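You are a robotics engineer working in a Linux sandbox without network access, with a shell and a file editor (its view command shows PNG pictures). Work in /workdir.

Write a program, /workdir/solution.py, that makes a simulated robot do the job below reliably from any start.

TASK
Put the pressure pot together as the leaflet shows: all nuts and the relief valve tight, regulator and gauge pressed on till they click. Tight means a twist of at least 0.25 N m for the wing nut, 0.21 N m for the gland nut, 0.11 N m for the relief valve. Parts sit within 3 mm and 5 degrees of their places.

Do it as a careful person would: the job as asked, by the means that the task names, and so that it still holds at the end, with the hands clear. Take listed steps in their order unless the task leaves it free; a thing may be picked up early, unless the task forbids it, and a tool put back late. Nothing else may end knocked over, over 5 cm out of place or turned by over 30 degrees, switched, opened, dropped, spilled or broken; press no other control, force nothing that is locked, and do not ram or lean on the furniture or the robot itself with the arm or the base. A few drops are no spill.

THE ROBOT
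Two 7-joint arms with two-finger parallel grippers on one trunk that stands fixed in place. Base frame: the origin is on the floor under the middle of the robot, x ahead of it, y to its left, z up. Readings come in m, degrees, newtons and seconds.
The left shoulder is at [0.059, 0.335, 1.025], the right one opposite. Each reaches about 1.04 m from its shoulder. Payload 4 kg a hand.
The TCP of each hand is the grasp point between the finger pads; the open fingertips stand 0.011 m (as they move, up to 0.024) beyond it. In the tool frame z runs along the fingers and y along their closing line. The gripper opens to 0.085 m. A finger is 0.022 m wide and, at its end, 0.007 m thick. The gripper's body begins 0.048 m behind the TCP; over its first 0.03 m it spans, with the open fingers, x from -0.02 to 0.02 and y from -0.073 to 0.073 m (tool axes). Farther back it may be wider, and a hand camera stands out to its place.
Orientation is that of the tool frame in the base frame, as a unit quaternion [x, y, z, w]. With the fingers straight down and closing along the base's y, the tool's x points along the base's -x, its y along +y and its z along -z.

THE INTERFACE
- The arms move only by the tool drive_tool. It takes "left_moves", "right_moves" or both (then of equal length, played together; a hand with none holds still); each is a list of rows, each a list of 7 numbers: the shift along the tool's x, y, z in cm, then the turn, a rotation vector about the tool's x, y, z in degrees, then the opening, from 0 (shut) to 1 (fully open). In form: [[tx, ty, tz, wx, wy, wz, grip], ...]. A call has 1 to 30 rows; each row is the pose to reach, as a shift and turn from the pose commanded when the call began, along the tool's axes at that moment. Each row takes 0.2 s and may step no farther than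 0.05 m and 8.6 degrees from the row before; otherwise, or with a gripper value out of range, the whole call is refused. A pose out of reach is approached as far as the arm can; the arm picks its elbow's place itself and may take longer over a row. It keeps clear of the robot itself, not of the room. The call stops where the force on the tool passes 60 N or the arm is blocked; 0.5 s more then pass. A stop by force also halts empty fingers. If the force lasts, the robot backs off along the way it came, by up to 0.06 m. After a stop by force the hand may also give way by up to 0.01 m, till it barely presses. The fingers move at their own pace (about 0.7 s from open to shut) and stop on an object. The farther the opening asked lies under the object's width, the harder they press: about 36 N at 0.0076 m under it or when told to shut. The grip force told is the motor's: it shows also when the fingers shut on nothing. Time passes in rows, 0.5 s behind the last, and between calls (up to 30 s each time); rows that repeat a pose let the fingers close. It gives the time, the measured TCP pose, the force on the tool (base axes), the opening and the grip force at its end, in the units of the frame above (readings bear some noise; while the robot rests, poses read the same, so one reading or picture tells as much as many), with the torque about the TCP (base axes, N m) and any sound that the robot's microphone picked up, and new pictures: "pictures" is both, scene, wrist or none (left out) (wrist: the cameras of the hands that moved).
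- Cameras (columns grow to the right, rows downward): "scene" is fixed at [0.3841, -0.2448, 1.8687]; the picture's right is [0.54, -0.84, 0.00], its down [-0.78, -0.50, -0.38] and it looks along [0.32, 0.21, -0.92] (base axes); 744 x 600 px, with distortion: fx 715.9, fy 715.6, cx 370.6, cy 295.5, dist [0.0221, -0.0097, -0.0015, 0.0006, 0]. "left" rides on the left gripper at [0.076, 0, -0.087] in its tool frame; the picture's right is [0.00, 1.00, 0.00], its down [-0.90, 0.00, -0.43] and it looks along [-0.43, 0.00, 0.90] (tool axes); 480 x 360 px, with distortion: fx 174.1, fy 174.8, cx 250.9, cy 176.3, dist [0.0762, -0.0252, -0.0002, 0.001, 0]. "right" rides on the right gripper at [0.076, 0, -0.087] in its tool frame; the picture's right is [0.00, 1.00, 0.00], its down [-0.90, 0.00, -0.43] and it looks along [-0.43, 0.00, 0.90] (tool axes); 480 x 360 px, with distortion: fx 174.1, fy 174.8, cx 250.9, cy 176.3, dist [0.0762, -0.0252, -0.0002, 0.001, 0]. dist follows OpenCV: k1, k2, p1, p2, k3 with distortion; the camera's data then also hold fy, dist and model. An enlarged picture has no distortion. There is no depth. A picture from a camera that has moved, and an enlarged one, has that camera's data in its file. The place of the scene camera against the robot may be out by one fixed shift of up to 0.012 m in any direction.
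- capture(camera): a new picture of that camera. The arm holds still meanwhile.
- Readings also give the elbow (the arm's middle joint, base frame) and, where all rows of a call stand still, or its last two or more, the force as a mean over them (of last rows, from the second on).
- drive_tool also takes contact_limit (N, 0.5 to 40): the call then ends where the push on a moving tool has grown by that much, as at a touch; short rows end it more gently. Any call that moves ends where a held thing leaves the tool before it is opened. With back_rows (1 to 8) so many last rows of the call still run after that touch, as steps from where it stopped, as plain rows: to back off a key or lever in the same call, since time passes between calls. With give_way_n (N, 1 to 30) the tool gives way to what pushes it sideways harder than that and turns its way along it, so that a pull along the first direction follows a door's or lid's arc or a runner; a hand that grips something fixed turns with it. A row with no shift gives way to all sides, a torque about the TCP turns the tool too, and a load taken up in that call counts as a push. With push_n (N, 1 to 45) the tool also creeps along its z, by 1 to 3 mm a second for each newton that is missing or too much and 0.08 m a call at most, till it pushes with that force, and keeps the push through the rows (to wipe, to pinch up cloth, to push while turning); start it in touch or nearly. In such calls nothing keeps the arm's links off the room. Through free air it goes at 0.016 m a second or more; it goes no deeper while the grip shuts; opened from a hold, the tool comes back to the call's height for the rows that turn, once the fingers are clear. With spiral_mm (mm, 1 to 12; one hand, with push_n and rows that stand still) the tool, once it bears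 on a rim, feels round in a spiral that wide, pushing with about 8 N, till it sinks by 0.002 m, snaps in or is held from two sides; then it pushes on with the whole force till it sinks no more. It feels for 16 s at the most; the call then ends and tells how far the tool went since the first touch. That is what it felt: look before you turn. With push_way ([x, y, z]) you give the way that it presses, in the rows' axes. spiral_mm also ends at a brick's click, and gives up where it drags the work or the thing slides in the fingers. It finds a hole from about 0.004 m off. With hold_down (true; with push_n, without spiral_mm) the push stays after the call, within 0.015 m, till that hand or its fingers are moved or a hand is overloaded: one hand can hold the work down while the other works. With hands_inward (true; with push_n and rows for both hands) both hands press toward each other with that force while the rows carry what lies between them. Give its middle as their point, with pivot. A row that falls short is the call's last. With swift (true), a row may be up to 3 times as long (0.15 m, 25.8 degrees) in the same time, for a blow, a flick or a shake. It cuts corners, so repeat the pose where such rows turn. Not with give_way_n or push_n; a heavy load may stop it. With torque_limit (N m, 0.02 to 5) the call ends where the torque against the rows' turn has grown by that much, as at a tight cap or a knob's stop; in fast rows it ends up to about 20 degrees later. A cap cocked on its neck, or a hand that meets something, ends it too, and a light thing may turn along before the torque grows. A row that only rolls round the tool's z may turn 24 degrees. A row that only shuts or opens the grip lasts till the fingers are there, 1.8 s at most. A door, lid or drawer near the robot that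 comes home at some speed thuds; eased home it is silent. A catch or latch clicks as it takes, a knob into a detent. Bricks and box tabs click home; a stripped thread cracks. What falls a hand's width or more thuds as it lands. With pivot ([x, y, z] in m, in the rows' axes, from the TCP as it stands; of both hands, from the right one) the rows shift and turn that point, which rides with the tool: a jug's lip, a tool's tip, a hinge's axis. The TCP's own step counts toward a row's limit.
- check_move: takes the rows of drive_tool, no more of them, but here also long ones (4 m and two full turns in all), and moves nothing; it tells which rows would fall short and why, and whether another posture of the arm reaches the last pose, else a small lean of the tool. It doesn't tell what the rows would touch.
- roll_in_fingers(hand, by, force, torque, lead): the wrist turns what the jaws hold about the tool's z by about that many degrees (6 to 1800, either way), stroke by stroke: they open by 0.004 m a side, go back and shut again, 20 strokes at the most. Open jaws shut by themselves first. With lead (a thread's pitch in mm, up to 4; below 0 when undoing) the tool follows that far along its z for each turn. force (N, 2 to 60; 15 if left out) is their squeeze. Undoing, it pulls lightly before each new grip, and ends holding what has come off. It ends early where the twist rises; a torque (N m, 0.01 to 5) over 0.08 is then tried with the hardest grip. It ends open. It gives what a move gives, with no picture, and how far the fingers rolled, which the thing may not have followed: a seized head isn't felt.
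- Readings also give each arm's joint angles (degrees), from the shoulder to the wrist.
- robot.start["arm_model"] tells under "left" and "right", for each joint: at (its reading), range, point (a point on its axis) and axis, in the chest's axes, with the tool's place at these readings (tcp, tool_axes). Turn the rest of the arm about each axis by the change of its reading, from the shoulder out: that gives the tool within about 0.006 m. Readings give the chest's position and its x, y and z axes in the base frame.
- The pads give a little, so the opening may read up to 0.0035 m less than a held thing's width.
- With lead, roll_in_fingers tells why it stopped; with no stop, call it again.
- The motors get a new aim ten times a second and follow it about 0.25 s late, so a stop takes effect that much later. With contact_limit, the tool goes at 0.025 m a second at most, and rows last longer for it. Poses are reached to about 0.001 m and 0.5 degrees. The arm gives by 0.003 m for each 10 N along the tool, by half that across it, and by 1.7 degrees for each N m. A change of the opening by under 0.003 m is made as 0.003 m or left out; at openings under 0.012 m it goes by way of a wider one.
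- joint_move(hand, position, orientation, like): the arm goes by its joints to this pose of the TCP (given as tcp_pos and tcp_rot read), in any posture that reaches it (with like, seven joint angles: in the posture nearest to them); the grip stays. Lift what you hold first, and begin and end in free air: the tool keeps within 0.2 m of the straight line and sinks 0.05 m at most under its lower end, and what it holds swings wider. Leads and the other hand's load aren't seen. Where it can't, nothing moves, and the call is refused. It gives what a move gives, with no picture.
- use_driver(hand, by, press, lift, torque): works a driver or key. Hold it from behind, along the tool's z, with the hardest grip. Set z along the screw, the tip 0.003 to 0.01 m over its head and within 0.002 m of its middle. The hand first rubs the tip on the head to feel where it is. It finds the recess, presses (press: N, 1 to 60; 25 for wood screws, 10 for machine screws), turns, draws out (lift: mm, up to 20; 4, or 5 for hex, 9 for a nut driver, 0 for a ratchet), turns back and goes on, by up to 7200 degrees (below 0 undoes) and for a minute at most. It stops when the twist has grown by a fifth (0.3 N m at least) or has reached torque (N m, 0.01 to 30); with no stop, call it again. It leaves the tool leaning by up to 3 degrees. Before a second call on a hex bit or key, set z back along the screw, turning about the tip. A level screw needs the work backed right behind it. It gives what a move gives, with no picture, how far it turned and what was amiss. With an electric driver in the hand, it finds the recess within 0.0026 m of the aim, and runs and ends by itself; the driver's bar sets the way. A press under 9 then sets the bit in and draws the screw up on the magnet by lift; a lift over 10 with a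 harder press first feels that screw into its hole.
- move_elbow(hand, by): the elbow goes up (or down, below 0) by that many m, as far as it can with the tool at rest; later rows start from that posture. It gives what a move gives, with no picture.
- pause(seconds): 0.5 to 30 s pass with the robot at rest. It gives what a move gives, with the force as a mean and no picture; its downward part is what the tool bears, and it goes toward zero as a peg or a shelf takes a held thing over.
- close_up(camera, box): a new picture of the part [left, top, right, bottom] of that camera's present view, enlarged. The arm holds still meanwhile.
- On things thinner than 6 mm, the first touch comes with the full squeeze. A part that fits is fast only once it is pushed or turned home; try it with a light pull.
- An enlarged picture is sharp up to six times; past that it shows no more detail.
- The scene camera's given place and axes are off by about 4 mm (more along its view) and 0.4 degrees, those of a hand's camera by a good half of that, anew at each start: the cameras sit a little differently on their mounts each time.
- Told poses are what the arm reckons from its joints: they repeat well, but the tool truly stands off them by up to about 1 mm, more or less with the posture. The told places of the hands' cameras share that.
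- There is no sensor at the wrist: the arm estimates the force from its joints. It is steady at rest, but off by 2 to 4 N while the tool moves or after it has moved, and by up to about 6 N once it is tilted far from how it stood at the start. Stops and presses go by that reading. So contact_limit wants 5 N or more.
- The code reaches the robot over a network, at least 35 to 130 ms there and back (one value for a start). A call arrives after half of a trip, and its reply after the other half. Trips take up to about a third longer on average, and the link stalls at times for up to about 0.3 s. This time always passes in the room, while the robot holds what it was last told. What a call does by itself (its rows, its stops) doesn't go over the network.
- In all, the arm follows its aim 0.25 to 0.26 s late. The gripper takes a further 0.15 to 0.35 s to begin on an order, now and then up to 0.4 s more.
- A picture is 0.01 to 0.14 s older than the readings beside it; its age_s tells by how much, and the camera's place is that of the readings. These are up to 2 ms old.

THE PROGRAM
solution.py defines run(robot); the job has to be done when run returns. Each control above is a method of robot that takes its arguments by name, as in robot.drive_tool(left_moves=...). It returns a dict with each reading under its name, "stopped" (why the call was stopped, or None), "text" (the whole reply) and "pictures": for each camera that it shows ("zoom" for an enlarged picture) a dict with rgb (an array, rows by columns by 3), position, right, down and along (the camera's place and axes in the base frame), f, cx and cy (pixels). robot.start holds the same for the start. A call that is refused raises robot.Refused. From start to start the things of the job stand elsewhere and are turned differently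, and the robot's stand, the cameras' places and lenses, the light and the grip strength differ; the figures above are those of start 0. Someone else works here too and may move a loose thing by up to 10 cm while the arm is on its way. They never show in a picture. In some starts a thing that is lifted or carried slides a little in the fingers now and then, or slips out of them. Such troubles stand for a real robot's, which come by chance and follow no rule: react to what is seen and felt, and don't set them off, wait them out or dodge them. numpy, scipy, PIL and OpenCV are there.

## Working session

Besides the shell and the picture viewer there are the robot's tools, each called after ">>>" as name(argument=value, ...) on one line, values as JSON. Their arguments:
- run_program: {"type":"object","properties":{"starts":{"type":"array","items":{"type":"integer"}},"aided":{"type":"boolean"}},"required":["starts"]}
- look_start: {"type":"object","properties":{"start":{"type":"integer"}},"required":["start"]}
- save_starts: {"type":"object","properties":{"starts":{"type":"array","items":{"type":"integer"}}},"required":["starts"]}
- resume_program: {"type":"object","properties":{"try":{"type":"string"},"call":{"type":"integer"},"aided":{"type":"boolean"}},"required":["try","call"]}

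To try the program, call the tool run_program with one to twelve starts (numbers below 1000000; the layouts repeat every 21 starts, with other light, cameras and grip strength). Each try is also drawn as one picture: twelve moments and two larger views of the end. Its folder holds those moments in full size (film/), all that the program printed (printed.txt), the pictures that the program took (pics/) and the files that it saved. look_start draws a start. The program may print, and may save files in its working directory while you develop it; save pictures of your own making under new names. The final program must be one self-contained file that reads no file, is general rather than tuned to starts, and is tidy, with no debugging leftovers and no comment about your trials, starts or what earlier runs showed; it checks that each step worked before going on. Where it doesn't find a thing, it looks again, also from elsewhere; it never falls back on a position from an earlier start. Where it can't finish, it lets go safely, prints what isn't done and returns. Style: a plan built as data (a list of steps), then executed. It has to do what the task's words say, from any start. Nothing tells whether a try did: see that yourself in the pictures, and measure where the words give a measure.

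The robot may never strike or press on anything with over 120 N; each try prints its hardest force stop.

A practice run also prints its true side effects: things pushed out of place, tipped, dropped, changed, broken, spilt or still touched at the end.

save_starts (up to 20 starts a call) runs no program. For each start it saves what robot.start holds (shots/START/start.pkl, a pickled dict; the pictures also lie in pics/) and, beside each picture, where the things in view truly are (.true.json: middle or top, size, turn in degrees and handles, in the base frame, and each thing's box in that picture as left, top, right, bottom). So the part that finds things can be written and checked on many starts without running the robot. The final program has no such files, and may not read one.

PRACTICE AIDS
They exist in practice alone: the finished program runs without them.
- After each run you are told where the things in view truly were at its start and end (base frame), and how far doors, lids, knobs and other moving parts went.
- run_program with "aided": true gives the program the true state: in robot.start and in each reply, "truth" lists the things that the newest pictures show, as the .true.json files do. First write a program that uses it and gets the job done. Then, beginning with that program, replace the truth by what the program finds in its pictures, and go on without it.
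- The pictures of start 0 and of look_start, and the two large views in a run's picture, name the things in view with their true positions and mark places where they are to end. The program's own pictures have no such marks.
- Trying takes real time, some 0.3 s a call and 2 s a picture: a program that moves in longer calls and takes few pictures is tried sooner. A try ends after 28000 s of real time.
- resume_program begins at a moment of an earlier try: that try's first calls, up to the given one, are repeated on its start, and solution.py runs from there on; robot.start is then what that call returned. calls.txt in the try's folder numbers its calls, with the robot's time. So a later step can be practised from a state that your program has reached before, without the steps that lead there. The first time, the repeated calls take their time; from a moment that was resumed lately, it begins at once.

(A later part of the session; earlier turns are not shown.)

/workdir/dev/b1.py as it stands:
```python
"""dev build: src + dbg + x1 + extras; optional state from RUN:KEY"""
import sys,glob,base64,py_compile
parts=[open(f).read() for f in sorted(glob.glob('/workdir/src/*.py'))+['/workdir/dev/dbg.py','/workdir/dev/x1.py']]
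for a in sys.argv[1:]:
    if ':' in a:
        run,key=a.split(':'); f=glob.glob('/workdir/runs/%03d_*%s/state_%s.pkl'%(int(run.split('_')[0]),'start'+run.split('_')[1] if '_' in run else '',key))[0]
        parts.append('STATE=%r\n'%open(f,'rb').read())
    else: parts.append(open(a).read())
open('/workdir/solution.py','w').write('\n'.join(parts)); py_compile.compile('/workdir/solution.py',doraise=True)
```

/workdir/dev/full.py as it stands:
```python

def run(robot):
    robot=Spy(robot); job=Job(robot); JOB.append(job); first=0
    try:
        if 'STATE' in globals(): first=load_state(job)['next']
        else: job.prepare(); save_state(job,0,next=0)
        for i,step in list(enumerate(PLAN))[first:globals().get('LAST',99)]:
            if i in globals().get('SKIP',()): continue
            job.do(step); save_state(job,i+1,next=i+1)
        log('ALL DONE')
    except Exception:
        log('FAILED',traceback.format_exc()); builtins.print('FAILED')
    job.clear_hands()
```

>>> run_program(starts=[132,133,134,135,136,137,138,139,140,141,142,143], aided=true)

```text
start 132: the program ran to its end; ended at 16 s after 7 calls; force stops 0; side effects: none; picture: runs/033_start132/film.png
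truly, at the start (base frame, m): pressure pot middle [0.692, -0.007, 0.803], turned -92.0 degrees; pot liner middle [0.755, -0.208, 0.787], turned -79.0 degrees; lid gasket middle [0.768, -0.389, 0.754], turned -99.0 degrees; pot lid middle [0.775, 0.247, 0.757], turned -69.0 degrees; pick-up tube middle [0.564, 0.419, 0.824], turned -82.0 degrees; clamp washer middle [0.527, -0.22, 0.758], turned -84.0 degrees; clamp washer middle [0.534, -0.284, 0.758], turned -84.0 degrees; clamp washer middle [0.54, -0.349, 0.758], turned -84.0 degrees; wing nut middle [0.582, -0.214, 0.758], turned -84.0 degrees; wing nut middle [0.588, -0.279, 0.758], turned -84.0 degrees; wing nut middle [0.595, -0.344, 0.758], turned -84.0 degrees; gland nut middle [0.573, 0.357, 0.756], turned -82.0 degrees; relief valve middle [0.58, 0.305, 0.766], turned -82.0 degrees; air regulator middle [0.587, 0.257, 0.777], turned -82.0 degrees; air gauge middle [0.597, 0.191, 0.766], turned -82.0 degrees; fittings block middle [0.581, 0.3, 0.762], turned -82.0 degrees
truly, at the end (base frame, m): pressure pot middle [0.692, -0.007, 0.803], turned -92.0 degrees; pot liner middle [0.755, -0.208, 0.787], turned -79.0 degrees; lid gasket middle [0.768, -0.389, 0.754], turned -99.0 degrees; pot lid middle [0.775, 0.247, 0.757], turned -69.0 degrees; pick-up tube middle [0.564, 0.419, 0.824], turned -82.0 degrees; clamp washer middle [0.527, -0.22, 0.758], turned -84.0 degrees; clamp washer middle [0.534, -0.284, 0.758], turned -84.0 degrees; clamp washer middle [0.54, -0.349, 0.758], turned -84.0 degrees; wing nut middle [0.582, -0.214, 0.758], turned -84.0 degrees; wing nut middle [0.588, -0.279, 0.758], turned -84.0 degrees; wing nut middle [0.595, -0.344, 0.758], turned -84.0 degrees; gland nut middle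 [0.573, 0.357, 0.756], turned -82.0 degrees; relief valve middle [0.58, 0.305, 0.766], turned -82.0 degrees; air regulator middle [0.587, 0.257, 0.777], turned -82.0 degrees; air gauge middle [0.597, 0.191, 0.766], turned -82.0 degrees; fittings block middle [0.581, 0.3, 0.762], turned -82.0 degrees
FAILED

start 133: the program ran to its end; ended at 17 s after 7 calls; force stops 0; side effects: none; picture: runs/033_start133/film.png
truly, at the start (base frame, m): pressure pot middle [0.755, 0.026, 0.803], turned -98.0 degrees; pot liner middle [0.746, -0.209, 0.787], turned -91.0 degrees; lid gasket middle [0.766, -0.397, 0.754], turned -107.0 degrees; pot lid middle [0.78, 0.272, 0.757], turned -95.0 degrees; pick-up tube middle [0.613, 0.431, 0.824], turned -97.0 degrees; clamp washer middle [0.552, -0.163, 0.758], turned -99.0 degrees; clamp washer middle [0.542, -0.228, 0.758], turned -99.0 degrees; clamp washer middle [0.531, -0.292, 0.758], turned -99.0 degrees; wing nut middle [0.607, -0.172, 0.758], turned -99.0 degrees; wing nut middle [0.596, -0.237, 0.758], turned -99.0 degrees; wing nut middle [0.585, -0.301, 0.758], turned -99.0 degrees; gland nut middle [0.605, 0.369, 0.756], turned -97.0 degrees; relief valve middle [0.598, 0.317, 0.766], turned -97.0 degrees; air regulator middle [0.592, 0.269, 0.777], turned -97.0 degrees; air gauge middle [0.583, 0.203, 0.766], turned -97.0 degrees; fittings block middle [0.597, 0.312, 0.762], turned -97.0 degrees
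truly, at the end (base frame, m): pressure pot middle [0.755, 0.026, 0.803], turned -98.0 degrees; pot liner middle [0.746, -0.209, 0.787], turned -91.0 degrees; lid gasket middle [0.766, -0.397, 0.754], turned -107.0 degrees; pot lid middle [0.78, 0.272, 0.757], turned -95.0 degrees; pick-up tube middle [0.613, 0.431, 0.824], turned -97.0 degrees; clamp washer middle [0.552, -0.163, 0.758], turned -99.0 degrees; clamp washer middle [0.542, -0.228, 0.758], turned -99.0 degrees; clamp washer middle [0.531, -0.292, 0.758], turned -99.0 degrees; wing nut middle [0.607, -0.172, 0.758], turned -99.0 degrees; wing nut middle [0.596, -0.237, 0.758], turned -99.0 degrees; wing nut middle [0.585, -0.301, 0.758], turned -99.0 degrees; gland nut middle [0.605, 0.369, 0.756], turned -97.0 degrees; relief valve middle [0.598, 0.317, 0.766], turned -97.0 degrees; air regulator middle [0.592, 0.269, 0.777], turned -97.0 degrees; air gauge middle [0.583, 0.203, 0.766], turned -97.0 degrees; fittings block middle [0.597, 0.312, 0.762], turned -97.0 degrees
FAILED

start 134: the program ran to its end; ended at 18 s after 8 calls; force stops 0; side effects: none; picture: runs/033_start134/film.png
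truly, at the start (base frame, m): pressure pot middle [0.743, -0.023, 0.803], turned -87.0 degrees; pot liner middle [0.768, -0.204, 0.787], turned -87.0 degrees; lid gasket middle [0.787, -0.411, 0.754], turned -67.0 degrees; pot lid middle [0.747, 0.299, 0.757], turned -93.0 degrees; pick-up tube middle [0.579, 0.296, 0.824], turned -92.0 degrees; clamp washer middle [0.527, -0.168, 0.758], turned -88.0 degrees; clamp washer middle [0.529, -0.233, 0.758], turned -88.0 degrees; clamp washer middle [0.531, -0.298, 0.758], turned -88.0 degrees; wing nut middle [0.582, -0.166, 0.758], turned -88.0 degrees; wing nut middle [0.584, -0.231, 0.758], turned -88.0 degrees; wing nut middle [0.586, -0.296, 0.758], turned -88.0 degrees; gland nut middle [0.576, 0.233, 0.756], turned -92.0 degrees; relief valve middle [0.574, 0.181, 0.766], turned -92.0 degrees; air regulator middle [0.572, 0.132, 0.777], turned -92.0 degrees; air gauge middle [0.569, 0.066, 0.766], turned -92.0 degrees; fittings block middle [0.574, 0.176, 0.762], turned -92.0 degrees
truly, at the end (base frame, m): pressure pot middle [0.743, -0.023, 0.803], turned -87.0 degrees; pot liner middle [0.768, -0.204, 0.787], turned -87.0 degrees; lid gasket middle [0.787, -0.411, 0.754], turned -67.0 degrees; pot lid middle [0.747, 0.299, 0.757], turned -93.0 degrees; pick-up tube middle [0.579, 0.296, 0.824], turned -92.0 degrees; clamp washer middle [0.527, -0.168, 0.758], turned -88.0 degrees; clamp washer middle [0.529, -0.233, 0.758], turned -88.0 degrees; clamp washer middle [0.531, -0.298, 0.758], turned -88.0 degrees; wing nut middle [0.582, -0.166, 0.758], turned -88.0 degrees; wing nut middle [0.584, -0.231, 0.758], turned -88.0 degrees; wing nut middle [0.586, -0.296, 0.758], turned -88.0 degrees; gland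 nut middle [0.576, 0.233, 0.756], turned -92.0 degrees; relief valve middle [0.574, 0.181, 0.766], turned -92.0 degrees; air regulator middle [0.572, 0.132, 0.777], turned -92.0 degrees; air gauge middle [0.569, 0.066, 0.766], turned -92.0 degrees; nut board middle [0.557, -0.232, 0.748], turned -88.0 degrees
FAILED

start 135: the program ran to its end; ended at 17 s after 7 calls; force stops 0; side effects: none; picture: runs/033_start135/film.png
truly, at the start (base frame, m): pressure pot middle [0.694, -0.022, 0.803], turned -97.0 degrees; pot liner middle [0.809, -0.222, 0.787], turned -91.0 degrees; lid gasket middle [0.773, -0.397, 0.754], turned -96.0 degrees; pot lid middle [0.77, 0.244, 0.757], turned -91.0 degrees; pick-up tube middle [0.569, 0.377, 0.824], turned -87.0 degrees; clamp washer middle [0.579, -0.189, 0.758], turned -102.0 degrees; clamp washer middle [0.566, -0.253, 0.758], turned -102.0 degrees; clamp washer middle [0.553, -0.316, 0.758], turned -102.0 degrees; wing nut middle [0.633, -0.2, 0.758], turned -102.0 degrees; wing nut middle [0.62, -0.264, 0.758], turned -102.0 degrees; wing nut middle [0.607, -0.327, 0.758], turned -102.0 degrees; gland nut middle [0.573, 0.314, 0.756], turned -87.0 degrees; relief valve middle [0.576, 0.262, 0.766], turned -87.0 degrees; air regulator middle [0.578, 0.214, 0.777], turned -87.0 degrees; air gauge middle [0.582, 0.148, 0.766], turned -87.0 degrees; fittings block middle [0.576, 0.257, 0.762], turned -87.0 degrees
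truly, at the end (base frame, m): pressure pot middle [0.694, -0.022, 0.803], turned -97.0 degrees; pot liner middle [0.809, -0.222, 0.787], turned -91.0 degrees; lid gasket middle [0.773, -0.397, 0.754], turned -96.0 degrees; pot lid middle [0.77, 0.244, 0.757], turned -91.0 degrees; pick-up tube middle [0.569, 0.377, 0.824], turned -87.0 degrees; clamp washer middle [0.579, -0.189, 0.758], turned -102.0 degrees; clamp washer middle [0.566, -0.253, 0.758], turned -102.0 degrees; clamp washer middle [0.553, -0.316, 0.758], turned -102.0 degrees; wing nut middle [0.633, -0.2, 0.758], turned -102.0 degrees; wing nut middle [0.62, -0.264, 0.758], turned -102.0 degrees; wing nut middle [0.607, -0.327, 0.758], turned -102.0 degrees; gland nut middle [0.573, 0.314, 0.756], turned -87.0 degrees; relief valve middle [0.576, 0.262, 0.766], turned -87.0 degrees; air regulator middle [0.578, 0.214, 0.777], turned -87.0 degrees; air gauge middle [0.582, 0.148, 0.766], turned -87.0 degrees; fittings block middle [0.576, 0.257, 0.762], turned -87.0 degrees
FAILED

start 136: the program ran to its end; ended at 17 s after 7 calls; force stops 0; side effects: none; picture: runs/033_start136/film.png
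truly, at the start (base frame, m): pressure pot middle [0.753, 0.031, 0.803], turned -83.0 degrees; pot liner middle [0.754, -0.217, 0.787], turned -90.0 degrees; lid gasket middle [0.797, -0.394, 0.754], turned -94.0 degrees; pot lid middle [0.763, 0.289, 0.757], turned -91.0 degrees; pick-up tube middle [0.546, 0.333, 0.824], turned -91.0 degrees; clamp washer middle [0.577, -0.196, 0.758], turned -88.0 degrees; clamp washer middle [0.58, -0.261, 0.758], turned -88.0 degrees; clamp washer middle [0.582, -0.326, 0.758], turned -88.0 degrees; wing nut middle [0.632, -0.194, 0.758], turned -88.0 degrees; wing nut middle [0.635, -0.259, 0.758], turned -88.0 degrees; wing nut middle [0.637, -0.324, 0.758], turned -88.0 degrees; gland nut middle [0.544, 0.27, 0.756], turned -91.0 degrees; relief valve middle [0.543, 0.218, 0.766], turned -91.0 degrees; air regulator middle [0.542, 0.169, 0.777], turned -91.0 degrees; air gauge middle [0.54, 0.103, 0.766], turned -91.0 degrees; fittings block middle [0.543, 0.213, 0.762], turned -91.0 degrees
truly, at the end (base frame, m): pressure pot middle [0.753, 0.031, 0.803], turned -83.0 degrees; pot liner middle [0.754, -0.217, 0.787], turned -90.0 degrees; lid gasket middle [0.797, -0.394, 0.754], turned -94.0 degrees; pot lid middle [0.763, 0.289, 0.757], turned -91.0 degrees; pick-up tube middle [0.546, 0.333, 0.824], turned -91.0 degrees; clamp washer middle [0.577, -0.196, 0.758], turned -88.0 degrees; clamp washer middle [0.58, -0.261, 0.758], turned -88.0 degrees; clamp washer middle [0.582, -0.326, 0.758], turned -88.0 degrees; wing nut middle [0.632, -0.194, 0.758], turned -88.0 degrees; wing nut middle [0.635, -0.259, 0.758], turned -88.0 degrees; wing nut middle [0.637, -0.324, 0.758], turned -88.0 degrees; gland nut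 middle [0.544, 0.27, 0.756], turned -91.0 degrees; relief valve middle [0.543, 0.218, 0.766], turned -91.0 degrees; air regulator middle [0.542, 0.169, 0.777], turned -91.0 degrees; air gauge middle [0.54, 0.103, 0.766], turned -91.0 degrees; fittings block middle [0.543, 0.213, 0.762], turned -91.0 degrees
FAILED

start 137: the program ran to its end; ended at 17 s after 7 calls; force stops 0; side effects: none; picture: runs/033_start137/film.png
truly, at the start (base frame, m): pressure pot middle [0.674, -0.008, 0.803], turned -81.0 degrees; pot liner middle [0.768, -0.219, 0.787], turned -93.0 degrees; lid gasket middle [0.77, -0.38, 0.754], turned -90.0 degrees; pot lid middle [0.771, 0.297, 0.757], turned -67.0 degrees; pick-up tube middle [0.567, 0.395, 0.824], turned -94.0 degrees; clamp washer middle [0.579, -0.218, 0.758], turned -85.0 degrees; clamp washer middle [0.584, -0.282, 0.758], turned -85.0 degrees; clamp washer middle [0.589, -0.347, 0.758], turned -85.0 degrees; wing nut middle [0.634, -0.213, 0.758], turned -85.0 degrees; wing nut middle [0.639, -0.278, 0.758], turned -85.0 degrees; wing nut middle [0.644, -0.343, 0.758], turned -85.0 degrees; gland nut middle [0.563, 0.332, 0.756], turned -94.0 degrees; relief valve middle [0.56, 0.28, 0.766], turned -94.0 degrees; air regulator middle [0.557, 0.232, 0.777], turned -94.0 degrees; air gauge middle [0.552, 0.165, 0.766], turned -94.0 degrees; fittings block middle [0.56, 0.275, 0.762], turned -94.0 degrees
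truly, at the end (base frame, m): pressure pot middle [0.674, -0.008, 0.803], turned -81.0 degrees; pot liner middle [0.768, -0.219, 0.787], turned -93.0 degrees; lid gasket middle [0.77, -0.38, 0.754], turned -90.0 degrees; pot lid middle [0.771, 0.297, 0.757], turned -67.0 degrees; pick-up tube middle [0.567, 0.395, 0.824], turned -94.0 degrees; clamp washer middle [0.579, -0.218, 0.758], turned -85.0 degrees; clamp washer middle [0.584, -0.282, 0.758], turned -85.0 degrees; clamp washer middle [0.589, -0.347, 0.758], turned -85.0 degrees; wing nut middle [0.634, -0.213, 0.758], turned -85.0 degrees; wing nut middle [0.639, -0.278, 0.758], turned -85.0 degrees; wing nut middle [0.644, -0.343, 0.758], turned -85.0 degrees; gland nut middle [0.563, 0.332, 0.756], turned -94.0 degrees; relief valve middle [0.56, 0.28, 0.766], turned -94.0 degrees; air regulator middle [0.557, 0.232, 0.777], turned -94.0 degrees; air gauge middle [0.552, 0.165, 0.766], turned -94.0 degrees; fittings block middle [0.56, 0.275, 0.762], turned -94.0 degrees
FAILED

start 138: the program ran to its end; ended at 17 s after 7 calls; force stops 0; side effects: none; picture: runs/033_start138/film.png
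truly, at the start (base frame, m): pressure pot middle [0.744, -0.01, 0.803], turned -76.0 degrees; pot liner middle [0.716, -0.213, 0.787], turned -100.0 degrees; lid gasket middle [0.764, -0.394, 0.754], turned -80.0 degrees; pot lid middle [0.768, 0.259, 0.757], turned -86.0 degrees; pick-up tube middle [0.554, 0.366, 0.824], turned -92.0 degrees; clamp washer middle [0.528, -0.219, 0.758], turned -84.0 degrees; clamp washer middle [0.536, -0.284, 0.758], turned -84.0 degrees; clamp washer middle [0.543, -0.349, 0.758], turned -84.0 degrees; wing nut middle [0.583, -0.213, 0.758], turned -84.0 degrees; wing nut middle [0.59, -0.278, 0.758], turned -84.0 degrees; wing nut middle [0.598, -0.342, 0.758], turned -84.0 degrees; gland nut middle [0.552, 0.303, 0.756], turned -92.0 degrees; relief valve middle [0.551, 0.251, 0.766], turned -92.0 degrees; air regulator middle [0.549, 0.203, 0.777], turned -92.0 degrees; air gauge middle [0.547, 0.136, 0.766], turned -92.0 degrees; fittings block middle [0.55, 0.246, 0.762], turned -92.0 degrees
truly, at the end (base frame, m): pressure pot middle [0.744, -0.01, 0.803], turned -76.0 degrees; pot liner middle [0.716, -0.213, 0.787], turned -100.0 degrees; lid gasket middle [0.764, -0.394, 0.754], turned -80.0 degrees; pot lid middle [0.768, 0.259, 0.757], turned -86.0 degrees; pick-up tube middle [0.554, 0.366, 0.824], turned -92.0 degrees; clamp washer middle [0.528, -0.219, 0.758], turned -84.0 degrees; clamp washer middle [0.536, -0.284, 0.758], turned -84.0 degrees; clamp washer middle [0.543, -0.349, 0.758], turned -84.0 degrees; wing nut middle [0.583, -0.213, 0.758], turned -84.0 degrees; wing nut middle [0.59, -0.278, 0.758], turned -84.0 degrees; wing nut middle [0.598, -0.342, 0.758], turned -84.0 degrees; gland nut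 middle [0.552, 0.303, 0.756], turned -92.0 degrees; relief valve middle [0.551, 0.251, 0.766], turned -92.0 degrees; air regulator middle [0.549, 0.203, 0.777], turned -92.0 degrees; air gauge middle [0.547, 0.136, 0.766], turned -92.0 degrees; fittings block middle [0.55, 0.246, 0.762], turned -92.0 degrees
FAILED

start 139: the program ran to its end; ended at 17 s after 7 calls; force stops 0; side effects: none; picture: runs/033_start139/film.png
truly, at the start (base frame, m): pressure pot middle [0.748, -0.004, 0.803], turned -84.0 degrees; pot liner middle [0.784, -0.206, 0.787], turned -117.0 degrees; lid gasket middle [0.722, -0.424, 0.754], turned -92.0 degrees; pot lid middle [0.762, 0.254, 0.757], turned -94.0 degrees; pick-up tube middle [0.575, 0.328, 0.824], turned -93.0 degrees; clamp washer middle [0.542, -0.183, 0.758], turned -92.0 degrees; clamp washer middle [0.539, -0.248, 0.758], turned -92.0 degrees; clamp washer middle [0.537, -0.313, 0.758], turned -92.0 degrees; wing nut middle [0.597, -0.186, 0.758], turned -92.0 degrees; wing nut middle [0.594, -0.251, 0.758], turned -92.0 degrees; wing nut middle [0.591, -0.316, 0.758], turned -92.0 degrees; gland nut middle [0.572, 0.265, 0.756], turned -93.0 degrees; relief valve middle [0.569, 0.213, 0.766], turned -93.0 degrees; air regulator middle [0.567, 0.165, 0.777], turned -93.0 degrees; air gauge middle [0.564, 0.098, 0.766], turned -93.0 degrees; nut board middle [0.567, -0.249, 0.748], turned -92.0 degrees
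truly, at the end (base frame, m): pressure pot middle [0.748, -0.004, 0.803], turned -84.0 degrees; pot liner middle [0.784, -0.206, 0.787], turned -117.0 degrees; lid gasket middle [0.722, -0.424, 0.754], turned -92.0 degrees; pot lid middle [0.762, 0.254, 0.757], turned -94.0 degrees; pick-up tube middle [0.575, 0.328, 0.824], turned -93.0 degrees; clamp washer middle [0.542, -0.183, 0.758], turned -92.0 degrees; clamp washer middle [0.539, -0.248, 0.758], turned -92.0 degrees; clamp washer middle [0.537, -0.313, 0.758], turned -92.0 degrees; wing nut middle [0.597, -0.186, 0.758], turned -92.0 degrees; wing nut middle [0.594, -0.251, 0.758], turned -92.0 degrees; wing nut middle [0.591, -0.316, 0.758], turned -92.0 degrees; gland nut middle [0.572, 0.265, 0.756], turned -93.0 degrees; relief valve middle [0.569, 0.213, 0.766], turned -93.0 degrees; air regulator middle [0.567, 0.165, 0.777], turned -93.0 degrees; air gauge middle [0.564, 0.098, 0.766], turned -93.0 degrees; fittings block middle [0.569, 0.208, 0.762], turned -93.0 degrees
FAILED

start 140: the program ran to its end; ended at 17 s after 7 calls; force stops 0; side effects: none; picture: runs/033_start140/film.png
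truly, at the start (base frame, m): pressure pot middle [0.761, 0.02, 0.803], turned -77.0 degrees; pot liner middle [0.796, -0.203, 0.787], turned -115.0 degrees; lid gasket middle [0.761, -0.416, 0.754], turned -108.0 degrees; pot lid middle [0.766, 0.27, 0.757], turned -73.0 degrees; pick-up tube middle [0.587, 0.42, 0.824], turned -93.0 degrees; clamp washer middle [0.554, -0.191, 0.758], turned -94.0 degrees; clamp washer middle [0.549, -0.256, 0.758], turned -94.0 degrees; clamp washer middle [0.544, -0.321, 0.758], turned -94.0 degrees; wing nut middle [0.609, -0.196, 0.758], turned -94.0 degrees; wing nut middle [0.604, -0.26, 0.758], turned -94.0 degrees; wing nut middle [0.599, -0.325, 0.758], turned -94.0 degrees; gland nut middle [0.583, 0.357, 0.756], turned -93.0 degrees; relief valve middle [0.58, 0.305, 0.766], turned -93.0 degrees; air regulator middle [0.578, 0.256, 0.777], turned -93.0 degrees; air gauge middle [0.574, 0.19, 0.766], turned -93.0 degrees; fittings block middle [0.58, 0.3, 0.762], turned -93.0 degrees
truly, at the end (base frame, m): pressure pot middle [0.761, 0.02, 0.803], turned -77.0 degrees; pot liner middle [0.796, -0.203, 0.787], turned -115.0 degrees; lid gasket middle [0.761, -0.416, 0.754], turned -108.0 degrees; pot lid middle [0.766, 0.27, 0.757], turned -73.0 degrees; pick-up tube middle [0.587, 0.42, 0.824], turned -93.0 degrees; clamp washer middle [0.554, -0.191, 0.758], turned -94.0 degrees; clamp washer middle [0.549, -0.256, 0.758], turned -94.0 degrees; clamp washer middle [0.544, -0.321, 0.758], turned -94.0 degrees; wing nut middle [0.609, -0.196, 0.758], turned -94.0 degrees; wing nut middle [0.604, -0.26, 0.758], turned -94.0 degrees; wing nut middle [0.599, -0.325, 0.758], turned -94.0 degrees; gland nut middle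 [0.583, 0.357, 0.756], turned -93.0 degrees; relief valve middle [0.58, 0.305, 0.766], turned -93.0 degrees; air regulator middle [0.578, 0.256, 0.777], turned -93.0 degrees; air gauge middle [0.574, 0.19, 0.766], turned -93.0 degrees; fittings block middle [0.58, 0.3, 0.762], turned -93.0 degrees
FAILED

start 141: the program ran to its end; ended at 16 s after 7 calls; force stops 0; side effects: none; picture: runs/033_start141/film.png
truly, at the start (base frame, m): pressure pot middle [0.68, -0.006, 0.803], turned -96.0 degrees; pot liner middle [0.746, -0.206, 0.787], turned -100.0 degrees; lid gasket middle [0.757, -0.421, 0.754], turned -120.0 degrees; pot lid middle [0.753, 0.296, 0.757], turned -83.0 degrees; pick-up tube middle [0.583, 0.384, 0.824], turned -96.0 degrees; clamp washer middle [0.54, -0.199, 0.758], turned -85.0 degrees; clamp washer middle [0.545, -0.264, 0.758], turned -85.0 degrees; clamp washer middle [0.55, -0.329, 0.758], turned -85.0 degrees; wing nut middle [0.595, -0.195, 0.758], turned -85.0 degrees; wing nut middle [0.6, -0.259, 0.758], turned -85.0 degrees; wing nut middle [0.605, -0.324, 0.758], turned -85.0 degrees; gland nut middle [0.576, 0.321, 0.756], turned -96.0 degrees; relief valve middle [0.571, 0.27, 0.766], turned -96.0 degrees; air regulator middle [0.565, 0.221, 0.777], turned -96.0 degrees; air gauge middle [0.558, 0.155, 0.766], turned -96.0 degrees; fittings block middle [0.57, 0.265, 0.762], turned -96.0 degrees
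truly, at the end (base frame, m): pressure pot middle [0.68, -0.006, 0.803], turned -96.0 degrees; pot liner middle [0.746, -0.206, 0.787], turned -100.0 degrees; lid gasket middle [0.757, -0.421, 0.754], turned -120.0 degrees; pot lid middle [0.753, 0.296, 0.757], turned -83.0 degrees; pick-up tube middle [0.583, 0.384, 0.824], turned -96.0 degrees; clamp washer middle [0.54, -0.199, 0.758], turned -85.0 degrees; clamp washer middle [0.545, -0.264, 0.758], turned -85.0 degrees; clamp washer middle [0.55, -0.329, 0.758], turned -85.0 degrees; wing nut middle [0.595, -0.195, 0.758], turned -85.0 degrees; wing nut middle [0.6, -0.259, 0.758], turned -85.0 degrees; wing nut middle [0.605, -0.324, 0.758], turned -85.0 degrees; gland nut middle [0.576, 0.321, 0.756], turned -96.0 degrees; relief valve middle [0.571, 0.27, 0.766], turned -96.0 degrees; air regulator middle [0.565, 0.221, 0.777], turned -96.0 degrees; air gauge middle [0.558, 0.155, 0.766], turned -96.0 degrees; fittings block middle [0.57, 0.265, 0.762], turned -96.0 degrees
FAILED

start 142: the program ran to its end; ended at 18 s after 8 calls; force stops 0; side effects: none; picture: runs/033_start142/film.png
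truly, at the start (base frame, m): pressure pot middle [0.714, -0.023, 0.803], turned -95.0 degrees; pot liner middle [0.743, -0.218, 0.787], turned -87.0 degrees; lid gasket middle [0.758, -0.423, 0.754], turned -73.0 degrees; pot lid middle [0.799, 0.267, 0.757], turned -91.0 degrees; pick-up tube middle [0.57, 0.37, 0.824], turned -81.0 degrees; clamp washer middle [0.559, -0.184, 0.758], turned -96.0 degrees; clamp washer middle [0.552, -0.249, 0.758], turned -96.0 degrees; clamp washer middle [0.545, -0.314, 0.758], turned -96.0 degrees; wing nut middle [0.614, -0.19, 0.758], turned -96.0 degrees; wing nut middle [0.606, -0.255, 0.758], turned -96.0 degrees; wing nut middle [0.599, -0.32, 0.758], turned -96.0 degrees; gland nut middle [0.581, 0.308, 0.756], turned -81.0 degrees; relief valve middle [0.589, 0.257, 0.766], turned -81.0 degrees; air regulator middle [0.597, 0.209, 0.777], turned -81.0 degrees; air gauge middle [0.607, 0.143, 0.766], turned -81.0 degrees; nut board middle [0.58, -0.252, 0.748], turned -96.0 degrees
truly, at the end (base frame, m): pressure pot middle [0.714, -0.023, 0.803], turned -95.0 degrees; pot liner middle [0.743, -0.218, 0.787], turned -87.0 degrees; lid gasket middle [0.758, -0.423, 0.754], turned -73.0 degrees; pot lid middle [0.799, 0.267, 0.757], turned -91.0 degrees; pick-up tube middle [0.57, 0.37, 0.824], turned -81.0 degrees; clamp washer middle [0.559, -0.184, 0.758], turned -96.0 degrees; clamp washer middle [0.552, -0.249, 0.758], turned -96.0 degrees; clamp washer middle [0.545, -0.314, 0.758], turned -96.0 degrees; wing nut middle [0.614, -0.19, 0.758], turned -96.0 degrees; wing nut middle [0.606, -0.255, 0.758], turned -96.0 degrees; wing nut middle [0.599, -0.32, 0.758], turned -96.0 degrees; gland nut middle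 [0.581, 0.308, 0.756], turned -81.0 degrees; relief valve middle [0.589, 0.257, 0.766], turned -81.0 degrees; air regulator middle [0.597, 0.209, 0.777], turned -81.0 degrees; air gauge middle [0.607, 0.143, 0.766], turned -81.0 degrees; fittings block middle [0.59, 0.252, 0.762], turned -81.0 degrees
FAILED

start 143: the program ran to its end; ended at 17 s after 7 calls; force stops 0; side effects: none; picture: runs/033_start143/film.png
truly, at the start (base frame, m): pressure pot middle [0.764, 0.017, 0.803], turned -93.0 degrees; pot liner middle [0.869, -0.199, 0.787], turned -75.0 degrees; lid gasket middle [0.748, -0.393, 0.754], turned -87.0 degrees; pot lid middle [0.764, 0.289, 0.757], turned -104.0 degrees; pick-up tube middle [0.584, 0.376, 0.824], turned -90.0 degrees; clamp washer middle [0.543, -0.2, 0.758], turned -83.0 degrees; clamp washer middle [0.551, -0.264, 0.758], turned -83.0 degrees; clamp washer middle [0.56, -0.329, 0.758], turned -83.0 degrees; wing nut middle [0.598, -0.193, 0.758], turned -83.0 degrees; wing nut middle [0.606, -0.257, 0.758], turned -83.0 degrees; wing nut middle [0.614, -0.322, 0.758], turned -83.0 degrees; gland nut middle [0.583, 0.313, 0.756], turned -90.0 degrees; relief valve middle [0.583, 0.261, 0.766], turned -90.0 degrees; air regulator middle [0.583, 0.213, 0.777], turned -90.0 degrees; air gauge middle [0.583, 0.146, 0.766], turned -90.0 degrees; nut board middle [0.579, -0.261, 0.748], turned -83.0 degrees
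truly, at the end (base frame, m): pressure pot middle [0.764, 0.017, 0.803], turned -93.0 degrees; pot liner middle [0.869, -0.199, 0.787], turned -75.0 degrees; lid gasket middle [0.748, -0.393, 0.754], turned -87.0 degrees; pot lid middle [0.764, 0.289, 0.757], turned -104.0 degrees; pick-up tube middle [0.584, 0.376, 0.824], turned -90.0 degrees; clamp washer middle [0.543, -0.2, 0.758], turned -83.0 degrees; clamp washer middle [0.551, -0.264, 0.758], turned -83.0 degrees; clamp washer middle [0.56, -0.329, 0.758], turned -83.0 degrees; wing nut middle [0.598, -0.193, 0.758], turned -83.0 degrees; wing nut middle [0.606, -0.257, 0.758], turned -83.0 degrees; wing nut middle [0.614, -0.322, 0.758], turned -83.0 degrees; gland nut middle [0.583, 0.313, 0.756], turned -90.0 degrees; relief valve middle [0.583, 0.261, 0.766], turned -90.0 degrees; air regulator middle [0.583, 0.213, 0.777], turned -90.0 degrees; air gauge middle [0.583, 0.146, 0.766], turned -90.0 degrees; fittings block middle [0.583, 0.256, 0.762], turned -90.0 degrees
FAILED
```

```bash
cd /workdir && grep -A25 FAILED runs/033_start132/log.txt | tail -8
```

```text
                ~~~~~^^^^
  File "solution.py", line 1091, in candidates
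    view = self.look(hand, np.vstack([middle + corners * reach + UP * z for z in (0, 0.06)]), *parts)
  File "solution.py", line 1058, in look
    return hand.look(points, self.bench.cover(*subjects))
           ~~~~~~~~~^^^^^^^^^^^^^^^^^^^^^^^^^^^^^^^^^^^^^
  File "solution.py", line 1774, in look
    pickle.dump(dict(n=spy.n, side=self.side, tool=(self.pose.p, self.pose.R), told=(v.told.p, v.told.R), mount=self.mount, gap=self.gap, who=who, truth=spy.fresh, pot=JOB and (JOB[0].pot.pose.p, JOB[0].pot.pose.R), aim=(self.aim.p, self.aim.R),
```

```bash
cd /workdir && sed -i 's/pot=JOB and (JOB\[0\].pot.pose.p, JOB\[0\].pot.pose.R)/pot=JOB and JOB[0].pot.pose and (JOB[0].pot.pose.p, JOB[0].pot.pose.R)/' dev/dbg.py && python3 dev/b1.py dev/full.py
```

```text
(no output)
```

>>> run_program(starts=[132,133], aided=true)

```text
start 132: the program ran to its end; ended at 1606 s after 1018 calls; force stops 0; side effects: none; picture: runs/034_start132/film.png
truly, at the start (base frame, m): pressure pot middle [0.692, -0.007, 0.803], turned -92.0 degrees; pot liner middle [0.755, -0.208, 0.787], turned -79.0 degrees; lid gasket middle [0.768, -0.389, 0.754], turned -99.0 degrees; pot lid middle [0.775, 0.247, 0.757], turned -69.0 degrees; pick-up tube middle [0.564, 0.419, 0.824], turned -82.0 degrees; clamp washer middle [0.527, -0.22, 0.758], turned -84.0 degrees; clamp washer middle [0.534, -0.284, 0.758], turned -84.0 degrees; clamp washer middle [0.54, -0.349, 0.758], turned -84.0 degrees; wing nut middle [0.582, -0.214, 0.758], turned -84.0 degrees; wing nut middle [0.588, -0.279, 0.758], turned -84.0 degrees; wing nut middle [0.595, -0.344, 0.758], turned -84.0 degrees; gland nut middle [0.573, 0.357, 0.756], turned -82.0 degrees; relief valve middle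 [0.58, 0.305, 0.766], turned -82.0 degrees; air regulator middle [0.587, 0.257, 0.777], turned -82.0 degrees; air gauge middle [0.597, 0.191, 0.766], turned -82.0 degrees; fittings block middle [0.581, 0.3, 0.762], turned -82.0 degrees
truly, at the end (base frame, m): pressure pot middle [0.561, -0.009, 0.803], turned -116.0 degrees; pot liner middle [0.56, -0.01, 0.792], turned -29.0 degrees; lid gasket middle [0.559, -0.009, 0.842], turned -64.0 degrees; pot lid middle [0.562, -0.009, 0.861], turned -116.0 degrees; pick-up tube middle [0.562, -0.009, 0.832], turned -137.0 degrees; clamp washer middle [0.635, -0.044, 0.852], turned -100.0 degrees; clamp washer middle [0.554, 0.074, 0.852], turned -64.0 degrees; clamp washer middle [0.493, -0.056, 0.852], turned -79.0 degrees; wing nut middle [0.635, -0.045, 0.864], turned 145.0 degrees; wing nut middle [0.554, 0.074, 0.864], turned -70.0 degrees; wing nut middle [0.492, -0.056, 0.864], turned 54.0 degrees; gland nut middle [0.562, -0.009, 0.878], turned -9.0 degrees; relief valve middle [0.52, 0.011, 0.876], turned -57.0 degrees; air regulator middle [0.719, 0.29, 0.769], turned -11.0 degrees; air gauge middle [0.567, -0.053, 0.876], turned -117.0 degrees; fittings block middle [0.581, 0.3, 0.762], turned -82.0 degrees
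trouble: the valve slid in the fingers
trouble: the regulator can't be made out in the fingers
trouble: the regulator can't be made out in the fingers
trouble: the regulator can't be made out in the fingers
trouble: the regulator can't be made out in the fingers
trouble: the regulator can't be made out in the fingers
trouble: the regulator can't be made out in the fingers
trouble: the regulator can't be made out in the fingers
FAILED

start 133: the program ran to its end; ended at 2005 s after 1416 calls; force stops 0; side effects: none; picture: runs/034_start133/film.png
truly, at the start (base frame, m): pressure pot middle [0.755, 0.026, 0.803], turned -98.0 degrees; pot liner middle [0.746, -0.209, 0.787], turned -91.0 degrees; lid gasket middle [0.766, -0.397, 0.754], turned -107.0 degrees; pot lid middle [0.78, 0.272, 0.757], turned -95.0 degrees; pick-up tube middle [0.613, 0.431, 0.824], turned -97.0 degrees; clamp washer middle [0.552, -0.163, 0.758], turned -99.0 degrees; clamp washer middle [0.542, -0.228, 0.758], turned -99.0 degrees; clamp washer middle [0.531, -0.292, 0.758], turned -99.0 degrees; wing nut middle [0.607, -0.172, 0.758], turned -99.0 degrees; wing nut middle [0.596, -0.237, 0.758], turned -99.0 degrees; wing nut middle [0.585, -0.301, 0.758], turned -99.0 degrees; gland nut middle [0.605, 0.369, 0.756], turned -97.0 degrees; relief valve middle [0.598, 0.317, 0.766], turned -97.0 degrees; air regulator middle [0.592, 0.269, 0.777], turned -97.0 degrees; air gauge middle [0.583, 0.203, 0.766], turned -97.0 degrees; fittings block middle [0.597, 0.312, 0.762], turned -97.0 degrees
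truly, at the end (base frame, m): pressure pot middle [0.586, 0.005, 0.803], turned -124.0 degrees; pot liner middle [0.585, 0.005, 0.792], turned -136.0 degrees; lid gasket middle [0.585, 0.006, 0.842], turned -82.0 degrees; pot lid middle [0.586, 0.005, 0.861], turned -124.0 degrees; pick-up tube middle [0.586, 0.005, 0.832], turned -146.0 degrees; clamp washer middle [0.655, -0.041, 0.852], turned -146.0 degrees; clamp washer middle [0.59, 0.088, 0.852], turned -143.0 degrees; clamp washer middle [0.512, -0.031, 0.852], turned -108.0 degrees; wing nut middle [0.655, -0.041, 0.864], turned 170.0 degrees; wing nut middle [0.591, 0.088, 0.864], turned -46.0 degrees; wing nut middle [0.512, -0.032, 0.864], turned -140.0 degrees; gland nut middle [0.586, 0.005, 0.878], turned -111.0 degrees; relief valve middle [0.548, 0.031, 0.876], turned -116.0 degrees; air regulator middle [0.631, 0.029, 0.887], turned -122.0 degrees; air gauge middle [0.585, -0.04, 0.876], turned -125.0 degrees; fittings block middle [0.597, 0.312, 0.762], turned -97.0 degrees
```

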